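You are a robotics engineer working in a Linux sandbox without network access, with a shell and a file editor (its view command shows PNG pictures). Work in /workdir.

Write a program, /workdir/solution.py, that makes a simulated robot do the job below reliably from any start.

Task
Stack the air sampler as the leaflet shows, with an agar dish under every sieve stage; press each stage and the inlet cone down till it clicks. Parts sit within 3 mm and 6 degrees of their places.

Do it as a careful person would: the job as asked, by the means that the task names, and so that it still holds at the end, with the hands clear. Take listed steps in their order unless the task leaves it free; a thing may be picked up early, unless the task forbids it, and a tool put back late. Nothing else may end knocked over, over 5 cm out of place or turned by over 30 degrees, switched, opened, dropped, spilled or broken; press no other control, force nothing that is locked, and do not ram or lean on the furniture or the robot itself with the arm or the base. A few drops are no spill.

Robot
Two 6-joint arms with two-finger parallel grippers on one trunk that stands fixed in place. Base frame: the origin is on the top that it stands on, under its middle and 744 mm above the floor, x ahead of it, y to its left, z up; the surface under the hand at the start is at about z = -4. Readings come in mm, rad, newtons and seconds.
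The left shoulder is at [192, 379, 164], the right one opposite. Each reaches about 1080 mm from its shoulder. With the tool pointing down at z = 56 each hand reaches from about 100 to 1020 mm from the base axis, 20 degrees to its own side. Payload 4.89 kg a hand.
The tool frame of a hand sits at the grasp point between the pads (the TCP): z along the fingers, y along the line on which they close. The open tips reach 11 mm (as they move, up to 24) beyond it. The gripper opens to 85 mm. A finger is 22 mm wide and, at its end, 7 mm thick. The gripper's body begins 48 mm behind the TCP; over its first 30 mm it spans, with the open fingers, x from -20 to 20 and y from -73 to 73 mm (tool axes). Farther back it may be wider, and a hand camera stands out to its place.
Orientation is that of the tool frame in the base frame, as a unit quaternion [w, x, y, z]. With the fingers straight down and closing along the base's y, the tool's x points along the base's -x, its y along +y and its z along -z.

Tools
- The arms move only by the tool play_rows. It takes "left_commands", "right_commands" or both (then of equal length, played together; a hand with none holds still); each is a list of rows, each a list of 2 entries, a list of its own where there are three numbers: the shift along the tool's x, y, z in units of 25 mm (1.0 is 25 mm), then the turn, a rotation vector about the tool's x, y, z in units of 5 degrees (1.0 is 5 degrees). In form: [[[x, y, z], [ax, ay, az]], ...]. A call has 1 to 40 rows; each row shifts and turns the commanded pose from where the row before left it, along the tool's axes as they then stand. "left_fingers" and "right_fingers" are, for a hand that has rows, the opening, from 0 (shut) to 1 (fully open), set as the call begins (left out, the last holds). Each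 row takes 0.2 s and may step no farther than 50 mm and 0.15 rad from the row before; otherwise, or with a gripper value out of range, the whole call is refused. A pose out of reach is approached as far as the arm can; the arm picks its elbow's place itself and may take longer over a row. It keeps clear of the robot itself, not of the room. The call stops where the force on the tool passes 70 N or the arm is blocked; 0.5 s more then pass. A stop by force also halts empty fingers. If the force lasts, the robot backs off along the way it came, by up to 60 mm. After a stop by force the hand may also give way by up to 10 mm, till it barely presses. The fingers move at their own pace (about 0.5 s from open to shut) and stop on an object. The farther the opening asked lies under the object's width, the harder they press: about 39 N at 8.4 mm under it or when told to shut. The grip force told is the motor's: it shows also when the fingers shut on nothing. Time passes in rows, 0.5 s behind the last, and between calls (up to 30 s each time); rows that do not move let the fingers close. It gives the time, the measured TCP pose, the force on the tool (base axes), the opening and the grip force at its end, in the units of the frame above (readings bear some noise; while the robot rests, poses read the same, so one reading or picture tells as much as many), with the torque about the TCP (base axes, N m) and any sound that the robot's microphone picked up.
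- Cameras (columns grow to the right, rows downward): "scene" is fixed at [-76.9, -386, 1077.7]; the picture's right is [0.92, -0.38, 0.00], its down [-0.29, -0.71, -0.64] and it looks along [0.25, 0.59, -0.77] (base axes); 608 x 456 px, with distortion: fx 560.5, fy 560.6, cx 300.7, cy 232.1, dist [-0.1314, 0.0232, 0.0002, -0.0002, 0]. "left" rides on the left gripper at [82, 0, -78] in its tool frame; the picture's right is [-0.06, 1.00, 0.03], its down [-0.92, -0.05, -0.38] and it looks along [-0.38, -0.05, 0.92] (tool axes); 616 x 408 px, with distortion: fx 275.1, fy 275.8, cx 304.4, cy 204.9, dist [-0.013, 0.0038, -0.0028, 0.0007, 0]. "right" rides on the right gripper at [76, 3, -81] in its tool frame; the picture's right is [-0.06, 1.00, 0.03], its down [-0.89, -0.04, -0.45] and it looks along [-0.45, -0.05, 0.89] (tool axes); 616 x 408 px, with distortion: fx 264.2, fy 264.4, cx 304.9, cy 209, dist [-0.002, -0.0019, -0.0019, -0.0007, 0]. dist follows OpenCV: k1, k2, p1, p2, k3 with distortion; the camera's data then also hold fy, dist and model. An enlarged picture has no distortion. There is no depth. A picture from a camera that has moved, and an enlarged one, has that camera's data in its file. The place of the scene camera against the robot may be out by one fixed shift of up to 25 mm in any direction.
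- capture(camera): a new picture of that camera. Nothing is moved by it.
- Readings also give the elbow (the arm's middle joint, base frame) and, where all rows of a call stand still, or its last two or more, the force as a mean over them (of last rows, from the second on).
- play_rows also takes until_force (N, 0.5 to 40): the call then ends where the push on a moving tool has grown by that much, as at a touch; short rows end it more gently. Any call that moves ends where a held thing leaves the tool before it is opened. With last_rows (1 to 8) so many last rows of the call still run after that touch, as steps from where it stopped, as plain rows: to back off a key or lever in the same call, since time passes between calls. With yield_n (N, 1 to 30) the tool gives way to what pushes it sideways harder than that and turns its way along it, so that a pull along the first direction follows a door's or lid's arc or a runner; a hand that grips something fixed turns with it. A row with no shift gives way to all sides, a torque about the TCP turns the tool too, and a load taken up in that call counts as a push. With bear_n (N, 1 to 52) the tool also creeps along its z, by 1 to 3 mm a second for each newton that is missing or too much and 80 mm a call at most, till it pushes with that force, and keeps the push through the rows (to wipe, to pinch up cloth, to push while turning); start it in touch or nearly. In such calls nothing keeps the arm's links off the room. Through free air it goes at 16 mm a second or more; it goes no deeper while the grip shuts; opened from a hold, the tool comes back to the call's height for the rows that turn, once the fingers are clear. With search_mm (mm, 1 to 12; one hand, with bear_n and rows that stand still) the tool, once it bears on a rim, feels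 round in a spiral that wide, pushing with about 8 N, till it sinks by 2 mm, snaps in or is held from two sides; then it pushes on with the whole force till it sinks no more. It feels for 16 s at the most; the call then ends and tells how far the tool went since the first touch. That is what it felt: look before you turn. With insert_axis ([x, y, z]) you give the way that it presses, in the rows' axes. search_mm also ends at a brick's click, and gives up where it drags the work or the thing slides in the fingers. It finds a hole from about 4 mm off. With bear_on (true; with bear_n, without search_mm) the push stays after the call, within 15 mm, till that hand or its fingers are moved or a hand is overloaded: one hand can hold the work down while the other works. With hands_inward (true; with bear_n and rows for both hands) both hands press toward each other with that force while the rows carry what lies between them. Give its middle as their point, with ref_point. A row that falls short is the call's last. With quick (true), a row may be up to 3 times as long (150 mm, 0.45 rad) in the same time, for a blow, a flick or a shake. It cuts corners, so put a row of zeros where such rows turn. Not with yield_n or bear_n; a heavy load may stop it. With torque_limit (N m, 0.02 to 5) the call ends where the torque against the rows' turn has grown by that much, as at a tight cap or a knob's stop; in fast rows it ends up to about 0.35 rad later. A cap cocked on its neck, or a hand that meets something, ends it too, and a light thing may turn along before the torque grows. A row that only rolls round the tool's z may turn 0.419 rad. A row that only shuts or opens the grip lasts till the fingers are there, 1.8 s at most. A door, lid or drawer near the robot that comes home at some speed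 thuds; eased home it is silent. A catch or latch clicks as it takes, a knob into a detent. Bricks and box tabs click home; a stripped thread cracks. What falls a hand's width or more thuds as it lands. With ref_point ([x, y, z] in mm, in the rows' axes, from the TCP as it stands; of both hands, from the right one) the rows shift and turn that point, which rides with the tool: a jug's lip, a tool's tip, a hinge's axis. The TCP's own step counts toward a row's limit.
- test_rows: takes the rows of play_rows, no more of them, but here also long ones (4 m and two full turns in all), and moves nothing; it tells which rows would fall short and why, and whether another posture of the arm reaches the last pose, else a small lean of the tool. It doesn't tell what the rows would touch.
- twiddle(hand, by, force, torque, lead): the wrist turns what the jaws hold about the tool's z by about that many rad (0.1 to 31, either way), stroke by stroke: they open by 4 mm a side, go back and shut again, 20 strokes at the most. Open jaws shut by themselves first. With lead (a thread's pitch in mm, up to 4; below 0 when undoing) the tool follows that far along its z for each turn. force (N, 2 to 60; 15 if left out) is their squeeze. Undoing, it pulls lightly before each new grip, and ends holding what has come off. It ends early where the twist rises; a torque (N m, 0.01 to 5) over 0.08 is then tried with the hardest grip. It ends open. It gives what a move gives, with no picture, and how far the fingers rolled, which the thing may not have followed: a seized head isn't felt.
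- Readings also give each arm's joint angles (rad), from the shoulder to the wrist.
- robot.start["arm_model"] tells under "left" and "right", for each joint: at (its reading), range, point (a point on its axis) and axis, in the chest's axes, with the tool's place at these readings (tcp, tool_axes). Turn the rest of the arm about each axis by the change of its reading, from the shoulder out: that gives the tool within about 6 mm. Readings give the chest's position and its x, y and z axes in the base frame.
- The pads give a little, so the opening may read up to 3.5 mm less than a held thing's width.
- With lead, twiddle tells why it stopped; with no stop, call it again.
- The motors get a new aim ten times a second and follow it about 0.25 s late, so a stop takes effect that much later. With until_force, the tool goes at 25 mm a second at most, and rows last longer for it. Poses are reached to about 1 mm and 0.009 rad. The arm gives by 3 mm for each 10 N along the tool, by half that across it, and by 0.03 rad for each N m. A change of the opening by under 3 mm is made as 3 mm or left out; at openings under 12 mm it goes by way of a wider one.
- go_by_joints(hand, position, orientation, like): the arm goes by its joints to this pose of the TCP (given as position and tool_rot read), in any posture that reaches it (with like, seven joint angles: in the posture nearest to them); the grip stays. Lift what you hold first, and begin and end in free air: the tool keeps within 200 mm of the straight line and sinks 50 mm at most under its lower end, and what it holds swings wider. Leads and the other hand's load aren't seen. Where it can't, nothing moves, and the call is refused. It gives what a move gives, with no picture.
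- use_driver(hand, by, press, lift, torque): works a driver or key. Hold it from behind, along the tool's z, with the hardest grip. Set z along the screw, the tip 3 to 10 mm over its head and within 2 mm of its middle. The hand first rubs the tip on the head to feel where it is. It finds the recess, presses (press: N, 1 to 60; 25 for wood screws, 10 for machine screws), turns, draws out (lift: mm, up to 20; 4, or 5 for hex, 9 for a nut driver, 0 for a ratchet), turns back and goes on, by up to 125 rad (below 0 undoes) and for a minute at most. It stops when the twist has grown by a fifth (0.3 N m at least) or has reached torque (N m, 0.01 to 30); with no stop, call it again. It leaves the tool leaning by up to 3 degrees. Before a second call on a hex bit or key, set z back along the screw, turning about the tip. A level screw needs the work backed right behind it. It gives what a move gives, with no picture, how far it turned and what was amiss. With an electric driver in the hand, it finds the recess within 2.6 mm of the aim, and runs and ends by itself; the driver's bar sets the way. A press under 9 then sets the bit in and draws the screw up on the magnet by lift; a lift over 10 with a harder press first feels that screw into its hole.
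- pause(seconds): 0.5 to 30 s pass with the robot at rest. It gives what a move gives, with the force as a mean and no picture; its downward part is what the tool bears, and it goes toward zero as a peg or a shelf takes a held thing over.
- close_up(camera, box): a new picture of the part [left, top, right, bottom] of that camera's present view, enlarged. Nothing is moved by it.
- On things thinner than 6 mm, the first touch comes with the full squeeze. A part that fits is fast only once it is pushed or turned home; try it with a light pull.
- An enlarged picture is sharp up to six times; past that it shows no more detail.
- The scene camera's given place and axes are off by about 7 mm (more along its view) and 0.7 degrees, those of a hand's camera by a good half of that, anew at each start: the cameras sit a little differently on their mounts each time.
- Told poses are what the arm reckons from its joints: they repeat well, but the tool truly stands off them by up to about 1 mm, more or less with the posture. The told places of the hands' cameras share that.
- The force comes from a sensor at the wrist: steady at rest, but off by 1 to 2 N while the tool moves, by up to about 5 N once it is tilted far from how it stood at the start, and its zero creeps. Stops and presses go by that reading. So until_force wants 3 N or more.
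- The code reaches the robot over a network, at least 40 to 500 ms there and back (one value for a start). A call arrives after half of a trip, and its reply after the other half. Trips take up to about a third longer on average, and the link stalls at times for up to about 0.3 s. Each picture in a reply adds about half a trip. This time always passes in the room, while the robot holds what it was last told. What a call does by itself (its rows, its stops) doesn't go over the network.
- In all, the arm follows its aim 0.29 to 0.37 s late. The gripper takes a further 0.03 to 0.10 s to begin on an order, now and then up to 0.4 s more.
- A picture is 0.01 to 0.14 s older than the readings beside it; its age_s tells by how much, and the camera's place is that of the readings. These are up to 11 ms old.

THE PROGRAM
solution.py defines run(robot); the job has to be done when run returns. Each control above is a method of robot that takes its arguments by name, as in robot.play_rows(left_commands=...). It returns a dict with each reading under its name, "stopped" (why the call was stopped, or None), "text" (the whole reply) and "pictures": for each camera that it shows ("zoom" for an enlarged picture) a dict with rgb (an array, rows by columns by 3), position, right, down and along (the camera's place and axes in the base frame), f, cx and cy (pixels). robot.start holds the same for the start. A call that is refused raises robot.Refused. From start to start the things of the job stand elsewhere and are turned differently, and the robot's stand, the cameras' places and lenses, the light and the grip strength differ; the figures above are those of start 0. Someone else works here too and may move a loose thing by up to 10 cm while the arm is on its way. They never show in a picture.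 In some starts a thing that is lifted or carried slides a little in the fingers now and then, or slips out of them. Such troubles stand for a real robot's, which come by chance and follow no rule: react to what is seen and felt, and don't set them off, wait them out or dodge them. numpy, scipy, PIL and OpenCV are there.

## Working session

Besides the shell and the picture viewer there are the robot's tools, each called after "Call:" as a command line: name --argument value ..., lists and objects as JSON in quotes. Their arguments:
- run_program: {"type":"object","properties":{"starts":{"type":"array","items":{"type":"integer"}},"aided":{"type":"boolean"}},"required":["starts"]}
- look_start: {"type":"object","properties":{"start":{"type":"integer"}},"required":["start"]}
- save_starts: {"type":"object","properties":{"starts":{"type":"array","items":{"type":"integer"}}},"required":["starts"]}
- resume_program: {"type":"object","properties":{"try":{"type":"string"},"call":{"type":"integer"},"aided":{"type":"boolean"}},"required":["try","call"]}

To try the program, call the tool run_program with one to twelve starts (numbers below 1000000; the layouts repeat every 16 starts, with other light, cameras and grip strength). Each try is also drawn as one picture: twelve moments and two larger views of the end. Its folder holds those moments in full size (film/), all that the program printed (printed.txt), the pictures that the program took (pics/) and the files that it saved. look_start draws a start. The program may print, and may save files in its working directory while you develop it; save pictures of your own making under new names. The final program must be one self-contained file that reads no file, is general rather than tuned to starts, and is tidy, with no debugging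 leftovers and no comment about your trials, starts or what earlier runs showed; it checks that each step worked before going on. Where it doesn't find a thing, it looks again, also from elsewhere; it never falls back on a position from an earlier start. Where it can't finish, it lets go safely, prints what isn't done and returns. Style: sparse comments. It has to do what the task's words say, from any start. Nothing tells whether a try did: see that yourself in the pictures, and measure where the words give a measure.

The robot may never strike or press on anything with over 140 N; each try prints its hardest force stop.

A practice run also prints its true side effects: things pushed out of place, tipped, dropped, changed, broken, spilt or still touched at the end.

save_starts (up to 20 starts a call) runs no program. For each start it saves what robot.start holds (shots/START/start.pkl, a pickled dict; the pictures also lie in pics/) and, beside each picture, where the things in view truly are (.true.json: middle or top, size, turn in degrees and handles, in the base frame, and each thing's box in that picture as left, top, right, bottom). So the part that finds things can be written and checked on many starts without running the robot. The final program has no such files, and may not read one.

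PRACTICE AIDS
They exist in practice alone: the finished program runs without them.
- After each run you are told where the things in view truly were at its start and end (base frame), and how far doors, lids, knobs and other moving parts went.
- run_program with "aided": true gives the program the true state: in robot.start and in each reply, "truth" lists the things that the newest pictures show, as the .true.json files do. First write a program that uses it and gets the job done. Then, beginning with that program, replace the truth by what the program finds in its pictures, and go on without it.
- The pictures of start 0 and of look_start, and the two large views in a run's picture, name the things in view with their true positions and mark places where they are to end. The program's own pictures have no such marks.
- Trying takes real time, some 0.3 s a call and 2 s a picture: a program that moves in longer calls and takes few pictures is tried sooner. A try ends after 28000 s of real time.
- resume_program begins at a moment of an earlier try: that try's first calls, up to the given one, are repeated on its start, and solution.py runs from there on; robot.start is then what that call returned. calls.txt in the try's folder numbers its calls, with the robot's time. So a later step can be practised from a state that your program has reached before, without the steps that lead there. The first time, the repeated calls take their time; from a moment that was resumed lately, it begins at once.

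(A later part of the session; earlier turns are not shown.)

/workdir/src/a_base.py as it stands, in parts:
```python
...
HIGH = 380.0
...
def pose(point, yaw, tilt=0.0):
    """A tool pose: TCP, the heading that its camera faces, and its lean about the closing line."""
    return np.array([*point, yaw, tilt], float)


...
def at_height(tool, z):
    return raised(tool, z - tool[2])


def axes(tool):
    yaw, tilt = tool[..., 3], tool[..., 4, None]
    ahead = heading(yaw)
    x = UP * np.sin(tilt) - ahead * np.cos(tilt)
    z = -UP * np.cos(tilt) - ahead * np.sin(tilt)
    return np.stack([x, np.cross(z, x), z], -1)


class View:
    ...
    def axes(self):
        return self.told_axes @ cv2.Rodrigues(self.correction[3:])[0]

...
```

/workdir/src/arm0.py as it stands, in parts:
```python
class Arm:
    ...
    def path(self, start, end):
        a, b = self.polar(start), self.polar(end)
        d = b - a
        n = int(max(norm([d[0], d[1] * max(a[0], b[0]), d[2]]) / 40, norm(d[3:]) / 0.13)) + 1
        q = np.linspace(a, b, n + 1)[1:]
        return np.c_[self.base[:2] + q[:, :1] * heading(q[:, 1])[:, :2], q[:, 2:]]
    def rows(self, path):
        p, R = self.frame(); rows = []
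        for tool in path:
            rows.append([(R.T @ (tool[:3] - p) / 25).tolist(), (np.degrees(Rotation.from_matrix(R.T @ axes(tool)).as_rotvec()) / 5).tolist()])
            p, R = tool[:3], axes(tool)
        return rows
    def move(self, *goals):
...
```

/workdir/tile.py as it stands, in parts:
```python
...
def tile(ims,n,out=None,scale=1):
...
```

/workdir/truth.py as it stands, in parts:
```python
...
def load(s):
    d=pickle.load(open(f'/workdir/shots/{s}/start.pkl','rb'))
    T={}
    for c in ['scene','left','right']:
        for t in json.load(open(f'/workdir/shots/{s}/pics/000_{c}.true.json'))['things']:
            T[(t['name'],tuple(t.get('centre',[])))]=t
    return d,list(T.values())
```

```bash
cd /workdir; ls; ls src runs; cat src/a_base.py; cat src/arm0.py; cat truth.py; cat tile.py
```

```text
geo.py
lib0.py
pics
runs
shots
solution.py
src
start0
tile.py
truth.py
v
runs:
002_start14
003_start10
003_start5
005_start7
006_start7
007_start7
008_start7
009_start7
010_start12
010_start15
010_start2
010_start3
010_start6
010_start9

src:
a_base.py
arm0.py
"""Stack the six-stage air sampler: dish, stage, ..., inlet cone. Lengths in mm, angles in rad."""
from dataclasses import dataclass, field

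import cv2
import numpy as np
from scipy import ndimage
from scipy.optimize import least_squares, linear_sum_assignment, minimize
from scipy.spatial.transform import Rotation

UP = np.array([0.0, 0.0, 1.0])
STILL = [[0.0, 0.0, 0.0], [0.0, 0.0, 0.0]]
HIGH = 380.0


class Retry(Exception):
    """A step did not work, and may be tried again."""


class GiveUp(Exception):
    """The job cannot go on."""


def norm(v):
    return np.linalg.norm(v, axis=-1)


def wrap(angle):
    return (angle + np.pi) % (2 * np.pi) - np.pi


def heading(angle):
    return np.stack([np.cos(angle), np.sin(angle), np.zeros_like(angle)], -1)


def tip_reach(opening):
    return np.interp(opening, [0, 25, 37, 46, 56, 70, 85], [24.1, 23.9, 22.8, 21.7, 19.8, 16.4, 11.0])


def pose(point, yaw, tilt=0.0):
    """A tool pose: TCP, the heading that its camera faces, and its lean about the closing line."""
    return np.array([*point, yaw, tilt], float)


def raised(tool, by):
    return tool + np.array([0, 0, by, 0, 0])


def at_height(tool, z):
    return raised(tool, z - tool[2])


def axes(tool):
    yaw, tilt = tool[..., 3], tool[..., 4, None]
    ahead = heading(yaw)
    x = UP * np.sin(tilt) - ahead * np.cos(tilt)
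    z = -UP * np.cos(tilt) - ahead * np.sin(tilt)
    return np.stack([x, np.cross(z, x), z], -1)


class View:
    """A picture with its camera. The mount correction is shared, so it may be learnt later."""

    def __init__(self, picture, correction):
        self.rgb = np.ascontiguousarray(picture["rgb"], np.uint8)
        self.told_place = np.array(picture["position"], float)
        self.told_axes = np.array([picture[k] for k in ("right", "down", "along")], float).T
        self.focal = np.array([picture["f"], picture.get("fy", picture["f"])], float)
        self.middle = np.array([picture["cx"], picture["cy"]], float)
        self.dist = np.array(picture.get("dist", np.zeros(5)), float)
        self.correction = correction

    @property
    def place(self):
        return self.told_place + self.told_axes @ self.correction[:3]

    @property
    def axes(self):
        return self.told_axes @ cv2.Rodrigues(self.correction[3:])[0]

    def project(self, points):
        v = (points - self.place) @ self.axes
        depth = np.maximum(v[..., 2], 1e-3)
        x, y = v[..., 0] / depth, v[..., 1] / depth
        r2 = x * x + y * y
        k1, k2, p1, p2, k3 = self.dist
        gain = 1 + r2 * (k1 + r2 * (k2 + r2 * k3))
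        bent = np.stack([x * gain + 2 * p1 * x * y + p2 * (r2 + 2 * x * x),
                         y * gain + 2 * p2 * x * y + p1 * (r2 + 2 * y * y)], -1)
        return np.where((r2 < 4)[..., None], bent * self.focal + self.middle, -1e4)

    def ray(self, pixels):
        matrix = np.array([[self.focal[0], 0, self.middle[0]], [0, self.focal[1], self.middle[1]], [0, 0, 1]])
        flat = cv2.undistortPoints(np.array(pixels, float).reshape(-1, 1, 2), matrix, self.dist)[:, 0]
        return np.c_[flat, np.ones(len(flat))] @ self.axes.T

    def inside(self, pixels, margin=0):
        return np.all((pixels >= margin) & (pixels <= np.array(self.rgb.shape[1::-1]) - 1 - margin), -1)

    def sample(self, points, image=None):
        """Colours at a grid of base-frame points, and which of them are in the picture."""
        pixels = self.project(points).astype(np.float32)
        image = self.rgb.astype(np.float32) if image is None else image
        colours = cv2.remap(image, pixels, None, cv2.INTER_LINEAR, borderMode=cv2.BORDER_REPLICATE)
        return colours, self.inside(pixels)


class Arm:
    def __init__(self, robot, side, readings):
        self.robot, self.side, self.readings = robot, side, readings
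        model = robot.start["arm_model"][side]
        self.base = np.array(model["point"][0]) + robot.start["chest position"]
        self.hand = 1.0 if side == "right" else -1.0
        self.correction = np.zeros(6)
    def read(self, name):
        return np.array(self.readings[f"{self.side}_{name}"], float)
    def frame(self):
        return self.read("position"), Rotation.from_quat(np.roll(self.read("tool_rot"), -1)).as_matrix()
    @property
    def tool(self):
        p, R = self.frame()
        return pose(p, np.arctan2(-R[0, 1], R[1, 1]), np.arctan2(R[2, 0], -R[2, 2]))
    def polar(self, tool):
        d = tool[:2] - self.base[:2]
        r, a = norm(d), np.arctan2(d[1], d[0])
        off = self.hand * np.arcsin(min(1, 134 / r))
        return np.array([r, a, tool[2], wrap(tool[3] - a + off) + a - off, tool[4]])
    def path(self, start, end):
        a, b = self.polar(start), self.polar(end)
        d = b - a
        n = int(max(norm([d[0], d[1] * max(a[0], b[0]), d[2]]) / 40, norm(d[3:]) / 0.13)) + 1
        q = np.linspace(a, b, n + 1)[1:]
        return np.c_[self.base[:2] + q[:, :1] * heading(q[:, 1])[:, :2], q[:, 2:]]
    def rows(self, path):
        p, R = self.frame(); rows = []
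        for tool in path:
            rows.append([(R.T @ (tool[:3] - p) / 25).tolist(), (np.degrees(Rotation.from_matrix(R.T @ axes(tool)).as_rotvec()) / 5).tolist()])
            p, R = tool[:3], axes(tool)
        return rows
    def move(self, *goals):
        goals=[self.tool,*goals]
        rows = self.rows(np.concatenate([self.path(a,b) for a,b in zip(goals,goals[1:])]))
        for i in range(0, len(rows), 40):
            r=self.robot.play_rows(**{f"{self.side}_commands": rows[i:i + 40]})
            self.readings.update(r)
            for k in r:
                if 'reach' in k or 'stopped in' in k: print(k,r[k])
import pickle,json,numpy as np
def load(s):
    d=pickle.load(open(f'/workdir/shots/{s}/start.pkl','rb'))
    T={}
    for c in ['scene','left','right']:
        for t in json.load(open(f'/workdir/shots/{s}/pics/000_{c}.true.json'))['things']:
            T[(t['name'],tuple(t.get('centre',[])))]=t
    return d,list(T.values())
import sys,cv2,numpy as np
def tile(ims,n,out=None,scale=1):
    ims=[cv2.imread(i) if isinstance(i,str) else i for i in ims]
    ims=[cv2.cvtColor(i,cv2.COLOR_GRAY2BGR) if i.ndim==2 else i for i in ims]
    h=max(i.shape[0] for i in ims);w=max(i.shape[1] for i in ims)
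    R=(len(ims)+n-1)//n
    o=np.zeros((R*h,n*w,3),np.uint8)
    for k,i in enumerate(ims): o[k//n*h:k//n*h+i.shape[0],k%n*w:k%n*w+i.shape[1]]=i
    if scale!=1:o=cv2.resize(o,None,fx=scale,fy=scale,interpolation=cv2.INTER_AREA if scale<1 else cv2.INTER_CUBIC)
    if out: cv2.imwrite(out,o)
    return o
if __name__=='__main__':
    tile(sys.argv[4:],int(sys.argv[2]),sys.argv[1],float(sys.argv[3]))
```

```bash
cd /workdir; cat solution.py | tail -70; cat geo.py; cat lib0.py; python3 -c "
from truth import load
d,t=load(7)
for k in t: print(k)
print(d.keys())
print(d['arm_model'])
"
```

```text
        pixels = self.project(points).astype(np.float32)
        image = self.rgb.astype(np.float32) if image is None else image
        colours = cv2.remap(image, pixels, None, cv2.INTER_LINEAR, borderMode=cv2.BORDER_REPLICATE)
        return colours, self.inside(pixels)


class Arm:
    def __init__(self, robot, side, readings):
        self.robot, self.side, self.readings = robot, side, readings
        model = robot.start["arm_model"][side]
        self.base = np.array(model["point"][0]) + robot.start["chest position"]
        self.hand = 1.0 if side == "right" else -1.0
        self.correction = np.zeros(6)
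    def read(self, name):
        return np.array(self.readings[f"{self.side}_{name}"], float)
    def frame(self):
        return self.read("position"), Rotation.from_quat(np.roll(self.read("tool_rot"), -1)).as_matrix()
    @property
    def tool(self):
        p, R = self.frame()
        return pose(p, np.arctan2(-R[0, 1], R[1, 1]), np.arctan2(R[2, 0], -R[2, 2]))
    def polar(self, tool):
        d = tool[:2] - self.base[:2]
        r, a = norm(d), np.arctan2(d[1], d[0])
        off = self.hand * np.arcsin(min(1, 134 / r))
        return np.array([r, a, tool[2], wrap(tool[3] - a + off) + a - off, tool[4]])
    def path(self, start, end):
        a, b = self.polar(start), self.polar(end)
        d = b - a
        n = int(max(norm([d[0], d[1] * max(a[0], b[0]), d[2]]) / 40, norm(d[3:]) / 0.13)) + 1
        q = np.linspace(a, b, n + 1)[1:]
        return np.c_[self.base[:2] + q[:, :1] * heading(q[:, 1])[:, :2], q[:, 2:]]
    def rows(self, path):
        p, R = self.frame(); rows = []
        for tool in path:
            rows.append([(R.T @ (tool[:3] - p) / 25).tolist(), (np.degrees(Rotation.from_matrix(R.T @ axes(tool)).as_rotvec()) / 5).tolist()])
            p, R = tool[:3], axes(tool)
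        return rows
    def move(self, *goals):
        goals=[self.tool,*goals]
        rows = self.rows(np.concatenate([self.path(a,b) for a,b in zip(goals,goals[1:])]))
        for i in range(0, len(rows), 40):
            r=self.robot.play_rows(**{f"{self.side}_commands": rows[i:i + 40]})
            self.readings.update(r)
            for k in r:
                if 'reach' in k or 'stopped in' in k: print(k,r[k])
import pickle
def run(robot):
    rd=dict(robot.start); arms=[Arm(robot,s,rd) for s in('left','right')]
    log=[('start',c,p,robot.start['truth']) for c,p in robot.start['pictures'].items()]
    T={}
    def snap(a,tag):
        r=robot.capture(camera=a.side); log.append((tag,a.side,r['pictures'][a.side],r['truth']))
        for t in r['truth']: T[t['name']]=t
        return r['truth']
    home=lambda a,y: pose([a.base[0]+360,a.base[1]+a.hand*60,HIGH],y,.2)
    for a in arms: a.move(at_height(a.tool,HIGH),home(a,-1.2))
    for a in arms:
        for y in(-1.2,0,1.2):
            a.move(home(a,y));tr=snap(a,'home')
    r=robot.capture(camera='scene'); log.append(('scene','scene',r['pictures']['scene'],r['truth']))
    for key in['agar dish','pump','sieve stage']:
        c=np.mean([t['centre'] for t in (tr if key!='pump' else T.values()) if key in t['name']],0)
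        a=min(arms,key=lambda a:norm(c[:2]-a.base[:2]))
        d=c-a.base;y=np.arctan2(d[1],d[0])
        for s in(1,-1):
            a.move(pose([c[0],c[1],330],y+s*1.2,.2));snap(a,key)
        a.move(home(a,0))
    pickle.dump(log,open('log.pkl','wb'))
    print({k[-9:]:(t['centre'],t['yaw']) for k,t in T.items() if any(x in k for x in['pump','leaf','ferm'])})
import pickle,numpy as np,cv2
from scipy.spatial.transform import Rotation as Rot
from scipy.optimize import least_squares
from scipy import ndimage as ni
from tile import tile
np.set_printoptions(precision=2,suppress=True,linewidth=150)
L=pickle.load(open('runs/005_start7/left.pkl','rb'))
def cam(p,x):
    R=np.array([p['right'],p['down'],p['along']]).T
    return p['position']+R@x[:3],R@Rot.from_rotvec(x[3:6]/100).as_matrix()
def proj(p,x,P):
    c,R=cam(p,x);v=(P-c)@R
    return v[...,:2]/v[...,2:]*p['f']+[p['cx'],p['cy']]
def back(p,x,u,z):
    c,R=cam(p,x);d=np.c_[(u-[p['cx'],p['cy']])/p['f'],np.ones(len(u))]@R.T
    return c+d*((z-c[2])/d[:,2:])
E=[]
for t,p,r in L:
    if t=='base':
        g=cv2.GaussianBlur(p['rgb'].mean(2),(0,0),1)
        m=(g<45).astype(np.uint8);m=cv2.morphologyEx(m,cv2.MORPH_OPEN,np.ones((9,9)))
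        c=np.array(ni.center_of_mass(m))[::-1]
        a=np.linspace(0,2*np.pi,60,endpoint=False);rr=np.arange(10,40,.1);d=np.c_[np.cos(a),np.sin(a)]
        pts=c+d[:,None]*rr[None,:,None]
        v=ni.map_coordinates(g,[pts[...,1],pts[...,0]],order=3)
        k=np.gradient(v,axis=1).argmax(1)
        E.append((p,pts[np.arange(60),k]))
def res(x):
    return np.r_[np.concatenate([np.linalg.norm(back(p,x,u,x[8])[:,:2]-x[6:8],axis=1)-x[9] for p,u in E])/.5,x[:3]/3,x[3:6]/.6]
s=least_squares(res,[0,0,0,0,0,0,411,415,48,4.7]);X=s.x
if __name__=='__main__':
  print(X,np.std(s.fun[:-6])*.5)
  for p,u in E:
    q=back(p,X,u,X[8]);print(q.mean(0),np.linalg.norm(q-q.mean(0),axis=1).mean())
  def rect(p,c,z,h=32,k=10):
    g=np.arange(-h,h,1/k);P=np.stack(np.broadcast_arrays(c[0]+g[None],c[1]-g[:,None],z+0*g[None]),-1)
    u=proj(p,X,P).astype(np.float32)
    im=cv2.remap(p['rgb'][:,:,::-1],u[...,0],u[...,1],cv2.INTER_CUBIC)
    im=np.clip(im*1.4,0,255).astype(np.uint8)
    for r in range(-30,31):
        l=8 if r%5==0 else 3
        cv2.line(im,(h*k+r*k,h*k-l),(h*k+r*k,h*k+l),(0,255,255));cv2.line(im,(h*k-l,h*k+r*k),(h*k+l,h*k+r*k),(0,255,255))
    return im
  tile([rect(L[3][1],X[6:8],51),rect(L[0][1],X[6:8],51),rect(L[9][1],[283,635],20),rect(L[14][1],[310,150],5),rect(L[18][1],[461,97],49),rect(L[10][1],[283,635],20)],3,'v/a.png')
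import numpy as np, cv2, pickle, time
from scipy.spatial.transform import Rotation as Rot
DOWN=np.diag([-1.,1,-1])
def rz(a): return Rot.from_rotvec([0,0,a]).as_matrix()
def ry(a): return Rot.from_rotvec([0,a,0]).as_matrix()
def ori(yaw,tilt=0): return rz(np.radians(yaw))@DOWN@ry(np.radians(tilt))
class A:
    def __init__(s,robot,side): s.r=robot;s.side=side;s.last=robot.start;s.log=[]
    def __getitem__(s,k): return np.array(s.last[s.side+'_'+k])
    def pose(s):
        q=s['tool_rot']; return s['position'],Rot.from_quat(np.roll(q,-1)).as_matrix()
    def play(s,rows,f=None,**k):
        k[s.side+'_commands']=rows
        if f is not None:k[s.side+'_fingers']=f/85
        s.last=s.r.play_rows(**k); return s.last
    def go(s,p,R=None,step=40,f=None,**k):
        p0,R0=s.pose(); p=np.array(p,float)
        if R is None:R=R0
        rv=Rot.from_matrix(R0.T@R).as_rotvec()
        n=int(max(np.linalg.norm(p-p0)/step,np.linalg.norm(rv)/.14))+1
        rows=[]
        for i in range(n):
            Ri=R0@Rot.from_rotvec(rv*i/n).as_matrix()
            rows.append([(Ri.T@(p-p0)/n/25).tolist(),(np.degrees(rv)/n/5).tolist()])
        t=time.time()
        r=s.play(rows,f,**k)
        p1,R1=s.pose()
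        print('go',p,'err',np.round(p1-p,2),np.round(np.degrees(Rot.from_matrix(R.T@R1).as_rotvec()),2),'F',s['wrist_force'],'w',s['gripper_width'],s['grasp_force'],r['stopped'],'t',r['time'],round(time.time()-t,1),extra(r))
        return r
    def snap(s,tag,P=None,half=45):
        if P is None: p=s.r.capture(camera=s.side)['pictures'][s.side]
        else:
            c=s.r.start['pictures'][s.side] if not hasattr(s,'c0') else s.c0
            q=s.r.start[s.side+'_tool_rot'];R0=Rot.from_quat(np.roll(q,-1)).as_matrix();p0=np.array(s.r.start[s.side+'_position'])
            p1,R1=s.pose()
            Q=p0+R0@R1.T@(np.array(P)-p1)-c['position']
            v=np.array([c['right'],c['down'],c['along']])@Q
            u=v[:2]/v[2]*c['f']+[c['cx'],c['cy']];h=half*c['f']/v[2]
            b=[max(0,u[0]-h*1.5),max(0,u[1]-h),min(616,u[0]+h*1.5),min(408,u[1]+h)]
            p=s.r.close_up(camera=s.side,box=[int(x) for x in b])['pictures']['zoom']
        s.log.append((tag,p,{k:v for k,v in s.last.items() if k not in('pictures','truth')}))
        return p
    def save(s): pickle.dump(s.log,open(s.side+'.pkl','wb'))
def extra(r):
    return {k:v for k,v in r.items() if not(k.startswith(('left_','right_','chest')) or 'joints allow' in k or k in('text','time','stopped','truth','pictures'))}
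{'name': 'small agar dish', 'centre': [225.0, 121.0, 3.0], 'size': [37.0, 37.0, 12.0], 'yaw': 158.0, 'tilt': 0, 'foot_top_z': [-2.0, 9.0]}
{'name': 'small agar dish', 'centre': [228.0, 53.0, 3.0], 'size': [37.0, 37.0, 12.0], 'yaw': -146.0, 'tilt': 0, 'foot_top_z': [-2.0, 9.0]}
{'name': 'small agar dish', 'centre': [310.0, 150.0, 3.0], 'size': [37.0, 37.0, 12.0], 'yaw': -18.0, 'tilt': 0, 'foot_top_z': [-2.0, 9.0], 'box': [384, -22, 425, 5]}
{'name': 'small agar dish', 'centre': [304.0, 56.0, 3.0], 'size': [37.0, 37.0, 12.0], 'yaw': -83.0, 'tilt': 0, 'foot_top_z': [-2.0, 9.0], 'box': [292, -22, 328, -6]}
{'name': 'small agar dish', 'centre': [397.0, 122.0, 3.0], 'size': [37.0, 37.0, 12.0], 'yaw': -174.0, 'tilt': 0, 'foot_top_z': [-2.0, 9.0], 'box': [349, 57, 385, 93]}
{'name': 'small agar dish', 'centre': [387.0, 15.0, 3.0], 'size': [37.0, 37.0, 12.0], 'yaw': -97.0, 'tilt': 0, 'foot_top_z': [-2.0, 9.0], 'box': [250, 40, 286, 79]}
{'name': 'purple sieve stage', 'centre': [380.0, 645.0, 9.0], 'size': [55.0, 55.0, 23.0], 'yaw': 86.0, 'tilt': 0, 'foot_top_z': [-2.0, 21.0]}
{'name': 'blue sieve stage', 'centre': [332.0, 754.0, 9.0], 'size': [55.0, 55.0, 23.0], 'yaw': -154.0, 'tilt': 0, 'foot_top_z': [-2.0, 21.0]}
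{'name': 'green sieve stage', 'centre': [283.0, 635.0, 9.0], 'size': [55.0, 55.0, 23.0], 'yaw': 102.0, 'tilt': 0, 'foot_top_z': [-2.0, 21.0]}
{'name': 'yellow sieve stage', 'centre': [471.0, 647.0, 9.0], 'size': [55.0, 55.0, 23.0], 'yaw': 72.0, 'tilt': 0, 'foot_top_z': [-2.0, 21.0]}
{'name': 'orange sieve stage', 'centre': [615.0, 644.0, 5.0], 'size': [55.0, 55.0, 23.0], 'yaw': 54.0, 'tilt': 0, 'foot_top_z': [-6.0, 17.0]}
{'name': 'red sieve stage', 'centre': [441.0, 734.0, 9.0], 'size': [55.0, 55.0, 23.0], 'yaw': 53.0, 'tilt': 0, 'foot_top_z': [-2.0, 21.0]}
{'name': 'inlet cone', 'centre': [461.0, 97.0, 24.0], 'size': [55.0, 55.0, 52.0], 'yaw': -35.0, 'tilt': 0, 'foot_top_z': [-2.0, 50.0], 'box': [315, 107, 364, 158]}
{'name': 'air sampler pump', 'centre': [411.0, 415.0, 23.0], 'size': [142.0, 123.0, 59.0], 'yaw': -94.0, 'tilt': 0, 'foot_top_z': [-6.0, 53.0], 'box': [532, 30, 625, 160]}
{'name': 'agar tray', 'centre': [341.0, 86.0, 0.0], 'size': [247.0, 335.0, 13.0], 'yaw': -94.0, 'tilt': 0, 'foot_top_z': [-6.0, 7.0], 'box': [214, -22, 469, 179]}
{'name': 'blue plug', 'centre': [525.0, -116.0, 1.0], 'size': [14.0, 14.0, 68.0], 'yaw': 174.0, 'tilt': 90, 'foot_top_z': [-7.0, 9.0], 'box': [134, 170, 190, 185]}
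dict_keys(['stopped', 'text', 'time', 'left_position', 'left_tool_rot', 'left_wrist_force', 'left_ft_torque', 'left_gripper_width', 'left_grasp_force', 'left_joint angles', 'left_elbow', 'right_position', 'right_tool_rot', 'right_wrist_force', 'right_ft_torque', 'right_gripper_width', 'right_grasp_force', 'right_joint angles', 'right_elbow', 'chest position', 'chest axes', 'pictures', 'arm_model'])
{'left': {'at': [-0.73112, -0.58818, 0.0, 2.08445, 1.49645, 1.57062, -0.73182], 'range': [[-2.96706, 2.96706], [-1.65806, 1.95477], [0.0, 0.0], [0.03491, 2.86234], [-1.15192, 4.76475], [-2.96706, 2.96706], [-3.05433, 3.05433]], 'point': [[60.0, 420.0, 0.0], [152.1, 317.3, 0.0], [152.1, 317.3, 0.0], [-110.9, 257.3, 353.6], [180.1, 518.3, 382.8], [264.9, 423.8, 382.8], [339.4, 490.6, 282.8]], 'axis': [[0.0, 0.0, -1.0], [-0.6676, 0.7445, 0.0], [0.0, 0.0, 0.0], [-0.6676, 0.7445, 0.0], [0.6676, -0.7445, 0.0], [0.7445, 0.6676, 0.0002], [-0.0002, -0.0001, 1.0]], 'slides': [False, False, False, False, False, False, False], 'tcp': [339.4, 490.6, 140.8], 'tool_axes': [[-1.0, 0.0007, -0.0002], [0.0007, 1.0, 0.0001], [0.0002, 0.0001, -1.0]]}, 'right': {'at': [0.61662, 0.27122, 0.0, 1.44897, 1.72089, 1.57132, 0.61645], 'range': [[-2.96706, 2.96706], [-1.65806, 1.95477], [0.0, 0.0], [0.03491, 2.86234], [-1.15192, 4.76475], [-2.96706, 2.96706], [-3.05433, 3.05433]], 'point': [[60.0, -420.0, 0.0], [-19.8, -307.4, 0.0], [-19.8, -307.4, 0.0], [148.8, -348.4, 409.5], [465.1, -124.3, 351.1], [391.6, -20.7, 351.1], [473.3, 37.2, 251.2]], 'axis': [[0.0, 0.0, 1.0], [-0.5783, 0.8158, 0.0], [0.0, 0.0, 0.0], [-0.5783, 0.8158, 0.0], [0.5783, -0.8158, 0.0], [-0.8158, -0.5783, -0.0006], [0.0008, -0.0001, -1.0]], 'slides': [False, False, False, False, False, False, False], 'tcp': [473.4, 37.2, 109.1], 'tool_axes':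 [[-1.0, -0.0003, -0.0008], [-0.0003, 1.0, -0.0001], [0.0008, -0.0001, -1.0]]}}
```

```bash
cd /workdir; cat > vs.py <<'E'
import pickle,sys,glob
from tile import tile
L=pickle.load(open(sorted(glob.glob(f'runs/*_start{sys.argv[1]}/log.pkl'))[-1],'rb'))
print([(l[0],l[1]) for l in L])
tile([l[2]['rgb'][:,:,::-1] for l in L],4,'v/a.png',0.75)
E
python3 vs.py 3
```

```text
[('start', 'scene'), ('start', 'right'), ('start', 'left'), ('home', 'left'), ('home', 'left'), ('home', 'left'), ('home', 'right'), ('home', 'right'), ('home', 'right'), ('scene', 'scene'), ('agar dish', 'left'), ('agar dish', 'left'), ('pump', 'left'), ('pump', 'left'), ('sieve stage', 'left'), ('sieve stage', 'left')]
```

View /workdir/v/a.png

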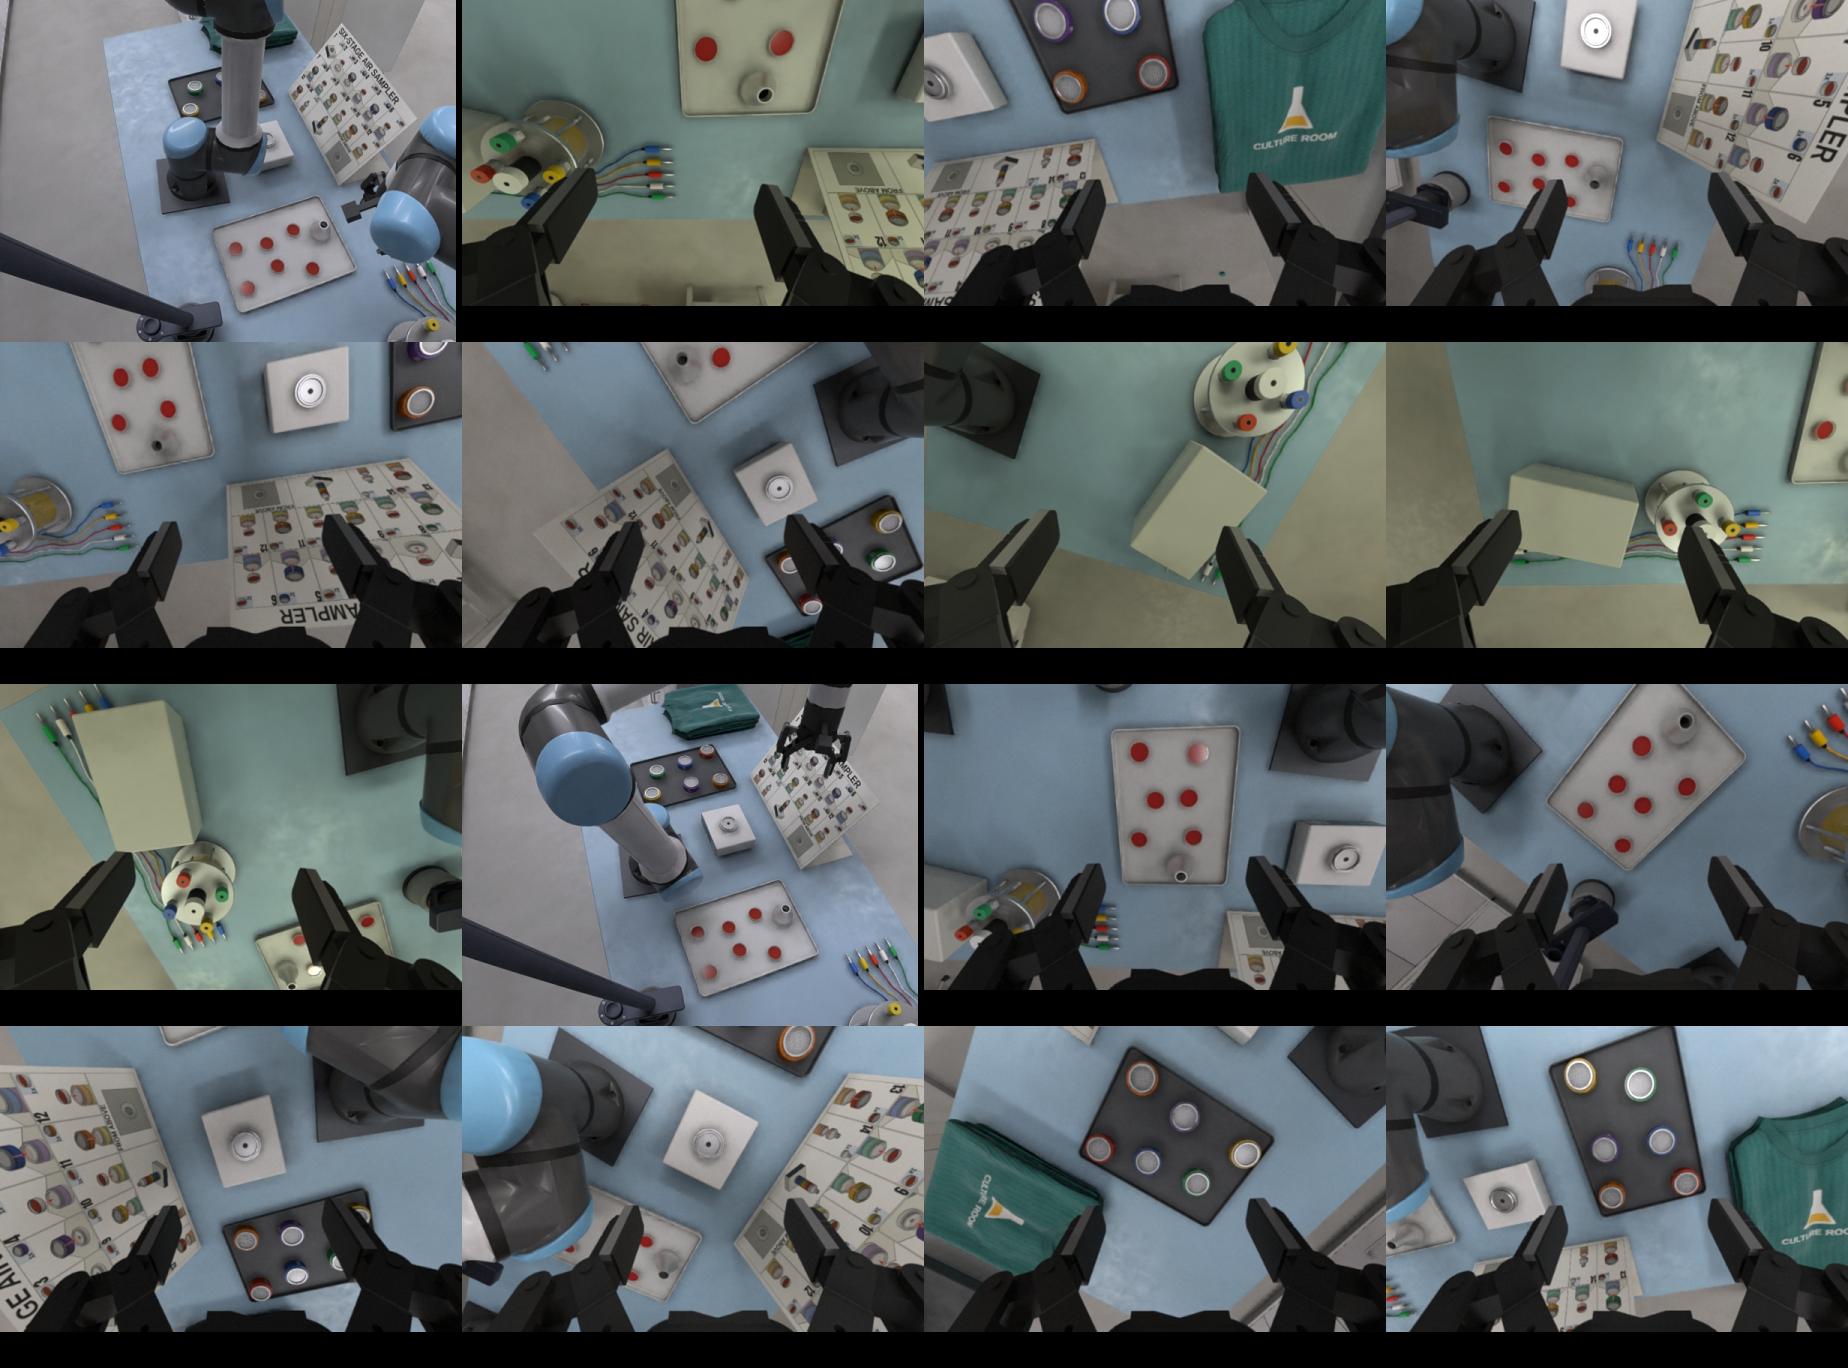

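```bash
cd /workdir; cat > src/x_reach.py <<'E'
def run(robot):
    rd=dict(robot.start); arms=[Arm(robot,s,rd) for s in('left','right')]
    home=lambda a,y: pose([a.base[0]+360,a.base[1]+a.hand*60,HIGH],y,0)
    for a in arms: a.move(at_height(a.tool,HIGH),home(a,0))
    a=arms[1]; why={}
    def test(a,*goals):
        goals=[a.tool,*goals]
        P=np.concatenate([a.path(p,q)[::-3][::-1] for p,q in zip(goals,goals[1:])])
        r=robot.test_rows(**{a.side+'_commands':a.rows(P)})
        k=[k for k in r if 'short' in k]
        if not k: return '#'
        import re
        t=re.sub(r'[-\d.,]+ ?','',str(r[k[0]]))[:150]
        if t not in why: why[t]=(chr(97+len(why)),str(r[k[0]]))
        return why[t][0]
    for d in(140,155,170,190,215,240):
        out=[]
        for tilt in(-.5,-.25,0,.25,.5,.75,1):
            s=''
            for yaw in np.arange(16)*np.pi/8:
                if tilt*np.cos(yaw)<-.01: s+=' ';continue
                g=pose([a.base[0]+d,a.base[1],4],yaw,tilt); g[:3]-=axes(g)[:,2]*20
                pre=g.copy();pre[:3]-=axes(g)[:,2]*50
                far=at_height(g,250);far[0]=a.base[0]+330
                s+=test(a,far,pre,g)
            out.append(s)
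        print(d,'|'.join(out))
    for p in[(204,-421),(199,-517),(269,-403),(201,-307),(196,-285),(200,-200),(200,-100),(200,0),(300,-200)]:
        s=''
        for yaw in np.arange(8)*np.pi/4:
            g=pose([*p,25],yaw,0); s+=test(arms[0],at_height(g,100),g)
        print(p,s)
    for v in why.values(): print(v[0],v[1][:260])
E
cat src/a_base.py src/arm0.py src/x_reach.py > solution.py
```

```text
(no output)
```

Call:
run_program --starts '[15]' --aided true

```text
start 15: the program ran to its end; ended at 67 s after 494 calls; force stops 0; side effects: none; picture: runs/011_start15/film.png
truly, at the start (base frame, mm): small agar dish middle [204.0, -421.0, 8.0], turned 171.0 degrees; small agar dish middle [199.0, -517.0, 8.0], turned 37.0 degrees; small agar dish middle [269.0, -403.0, 8.0], turned 81.0 degrees; small agar dish middle [320.0, -508.0, 8.0], turned -27.0 degrees; small agar dish middle [380.0, -392.0, 8.0], turned -5.0 degrees; small agar dish middle [404.0, -495.0, 8.0], turned 14.0 degrees; purple sieve stage middle [219.0, 271.0, 14.0], turned 84.0 degrees; blue sieve stage middle [193.0, 178.0, 14.0], turned -48.0 degrees; green sieve stage middle [321.0, 217.0, 14.0], turned -166.0 degrees; yellow sieve stage middle [420.0, 175.0, 14.0], turned -110.0 degrees; orange sieve stage middle [315.0, 134.0, 14.0], turned -157.0 degrees; red sieve stage middle [439.0, 109.0, 14.0], turned 58.0 degrees; inlet cone middle [442.0, -437.0, 29.0], turned 8.0 degrees; sampler leaflet middle [625.0, -87.0, 129.0], turned -83.0 degrees; air sampler pump middle [352.0, -129.0, 29.0], turned -92.0 degrees; sieve tray middle [320.0, 193.0, 4.0], turned -104.0 degrees
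truly, at the end (base frame, mm): small agar dish middle [204.0, -421.0, 8.0], turned 171.0 degrees; small agar dish middle [199.0, -517.0, 8.0], turned 37.0 degrees; small agar dish middle [269.0, -403.0, 8.0], turned 81.0 degrees; small agar dish middle [320.0, -508.0, 8.0], turned -27.0 degrees; small agar dish middle [380.0, -392.0, 8.0], turned -5.0 degrees; small agar dish middle [404.0, -495.0, 8.0], turned 14.0 degrees; purple sieve stage middle [219.0, 271.0, 14.0], turned 84.0 degrees; blue sieve stage middle [193.0, 178.0, 14.0], turned -48.0 degrees; green sieve stage middle [321.0, 217.0, 14.0], turned -166.0 degrees; yellow sieve stage middle [420.0, 175.0, 14.0], turned -110.0 degrees; orange sieve stage middle [315.0, 134.0, 14.0], turned -157.0 degrees; red sieve stage middle [439.0, 109.0, 14.0], turned 58.0 degrees; inlet cone middle [442.0, -437.0, 29.0], turned 8.0 degrees; teal t-shirt middle [500.0, 505.0, 47.0], its own corners (two of the hem, then the upper outer ends) [[345.0, 451.0, 45.0], [339.0, 543.0, 46.0], [439.0, 602.0, 47.0], [450.0, 401.0, 46.0]], the middle of its top edge [316.0, 494.0, 39.0], 28% lying open; folded teal t-shirt middle [486.0, 500.0, 27.0], turned 95.0 degrees; agar tray middle [323.0, -449.0, 4.0], turned -76.0 degrees
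140     abcd##bba   |    aabebbbba   |bbbaaaaebbbaaaaa|bbbba       aabb|##bba       aab#|####a       ab##|####b       b###
155     becd###bb   |    bbbebbccb   |bbbbbbbebbbbbbbb|bbccb       bbbb|###bb       bbb#|####b       bb##|#####       b###
170     b#cd###bc   |    bbcebbbcb   |bbbbbbbebbbbbbbb|bbbcb       bbbb|###bc       bb##|####b       b###|#####       b###
190     b#dd####c   |    bbdd##bbc   |cbbbcbeecbbbcbbb|##bbc       bbb#|####c       bb##|####b       b###|#####       ####
215     ##dd####b   |    b##d###bb   |bbbbbbbebbbbbbbb|###bb       b###|####b       ####|#####       ####|#####       ####
240     ###d#####   |    ###d####b   |bbbbbbbebbbbbbbb|####b       ####|#####       ####|#####       ####|#####       ####
(204, -421) ffgfffgf
(199, -517) gggggggg
(269, -403) hhhhhhhh
(201, -307) gfffffff
(196, -285) gfffffff
(200, -200) ff#f###f
(200, -100) ########
(200, 0) ########
(300, -200) ########
a row 8, 9 (row 8: the arm would meet the robot's body; short by 103.0 mm and 0.0 rad; no clear posture reaches the last pose from here)
b row 11, 12, 13, 14, 15, 16, 17, 18, 19, 20, 21, 22, 23, 24 (row 11: the arm would meet the robot's body; short by 6.0 mm and 0.14 rad; no clear posture reaches the last pose from here; it does with the tool turned by [0.489, 0.192, 0.0] rad about the base axes
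c row 13, 14, 15, 16, 17, 18, 19, 20, 21, 22, 23, 24, 25 (row 13: the arm would meet the robot's body; short by 9.0 mm and 0.227 rad; another posture of the arm reaches the last pose)
d row 10, 11 (row 10: joint 6 at its end (1 is at the shoulder); short by 2.0 mm and 0.07 rad; another posture of the arm reaches the last pose)
e row 10, 11, 13, 14 (row 10: joint 6 at its end (1 is at the shoulder); short by 2.0 mm and 0.07 rad; no clear posture reaches the last pose from here; it does with the tool turned by [-0.087, 0.244, 0.052] rad about the base axes)
f row 10, 11 (row 10: the arm would meet the other arm; short by 41.0 mm and 0.0 rad; no clear posture reaches the last pose from here; it does with the tool turned by [-0.367, 0.367, 0.0] rad about the base axes)
g row 10, 11 (row 10: the arm would meet the other arm; short by 21.0 mm and 0.035 rad; no clear posture reaches the last pose from here)
h row 9, 10, 11 (row 9: the arm would meet the other arm; short by 106.0 mm and 0.0 rad; another posture of the arm reaches the last pose)
```

```bash
cd /workdir; python3 -c "
import pickle
from tile import tile
A=pickle.load(open('runs/005_start7/left.pkl','rb'));B=pickle.load(open('runs/006_start7/left.pkl','rb'))
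for n,L in(('A',A),('B',B)):
  print(n,[(i,l[0],l[1]['rgb'].shape[:2],int(l[1]['f'])) for i,l in enumerate(L)])
L=[l for l in A+B if l[1]['f']>400]
print([l[0] for l in L])
tile([l[1]['rgb'][:,:,::-1] for l in L[2:]],5,'v/a.png',.6)
"
```

```text
A [(0, 'base', (411, 616), 1023), (1, 'base', (411, 616), 553), (2, 'base', (411, 616), 561), (3, 'base', (411, 616), 1023), (4, 'base', (411, 616), 1195), (5, 'base', (411, 616), 1182), (6, 'base', (411, 616), 1195), (7, 'base', (411, 616), 1182), (8, 'stage', (411, 616), 656), (9, 'stage', (411, 616), 651), (10, 'stage', (411, 616), 751), (11, 'stage', (408, 616), 282), (12, 'stage', (411, 616), 807), (13, 'dish', (411, 616), 656), (14, 'dish', (411, 616), 651), (15, 'dish', (411, 616), 748), (16, 'dish', (408, 616), 282), (17, 'dish', (411, 616), 893), (18, 'cone', (411, 616), 1053), (19, 'cone', (411, 616), 1053), (20, 'cone', (411, 616), 876), (21, 'fing', (408, 616), 282), (22, 'fing', (408, 616), 282)]
B [(0, 'dish', (411, 616), 661), (1, 'dishheld', (411, 616), 761), (2, 'dishheld', (411, 616), 751), (3, 'top', (411, 616), 654), (4, 'full', (408, 616), 282), (5, 'over', (411, 616), 711), (6, 'topdish', (411, 616), 654), (7, 'stage', (411, 616), 654), (8, 'stageheld', (411, 616), 593), (9, 'stageheld', (411, 616), 593), (10, 'full', (408, 616), 282), (11, 'over', (411, 616), 720), (12, 'pressed', (411, 616), 589), (13, 'top', (411, 616), 654), (14, 'dish', (411, 616), 656), (15, 'dishheld', (411, 616), 755), (16, 'dishheld', (411, 616), 752), (17, 'top', (411, 616), 644), (18, 'full', (408, 616), 282), (19, 'over', (411, 616), 714), (20, 'topdish', (411, 616), 649), (21, 'stage', (411, 616), 656), (22, 'stageheld', (411, 616), 593), (23, 'stageheld', (411, 616), 593), (24, 'full', (408, 616), 282), (25, 'over', (411, 616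), 723), (26, 'pressed', (411, 616), 589), (27, 'top', (411, 616), 651), (28, 'dish', (411, 616), 659), (29, 'dishheld', (411, 616), 755), (30, 'dishheld', (411, 616), 751), (31, 'top', (411, 616), 649), (32, 'full', (408, 616), 282), (33, 'over', (411, 616), 709), (34, 'topdish', (411, 616), 649), (35, 'stage', (411, 616), 654), (36, 'stageheld', (411, 616), 591), (37, 'stageheld', (411, 616), 593), (38, 'full', (408, 616), 282), (39, 'over', (411, 616), 723), (40, 'pressed', (411, 616), 625), (41, 'top', (411, 616), 656)]
['base', 'base', 'base', 'base', 'base', 'base', 'base', 'base', 'stage', 'stage', 'stage', 'stage', 'dish', 'dish', 'dish', 'dish', 'cone', 'cone', 'cone', 'dish', 'dishheld', 'dishheld', 'top', 'over', 'topdish', 'stage', 'stageheld', 'stageheld', 'over', 'pressed', 'top', 'dish', 'dishheld', 'dishheld', 'top', 'over', 'topdish', 'stage', 'stageheld', 'stageheld', 'over', 'pressed', 'top', 'dish', 'dishheld', 'dishheld', 'top', 'over', 'topdish', 'stage', 'stageheld', 'stageheld', 'over', 'pressed', 'top']
```

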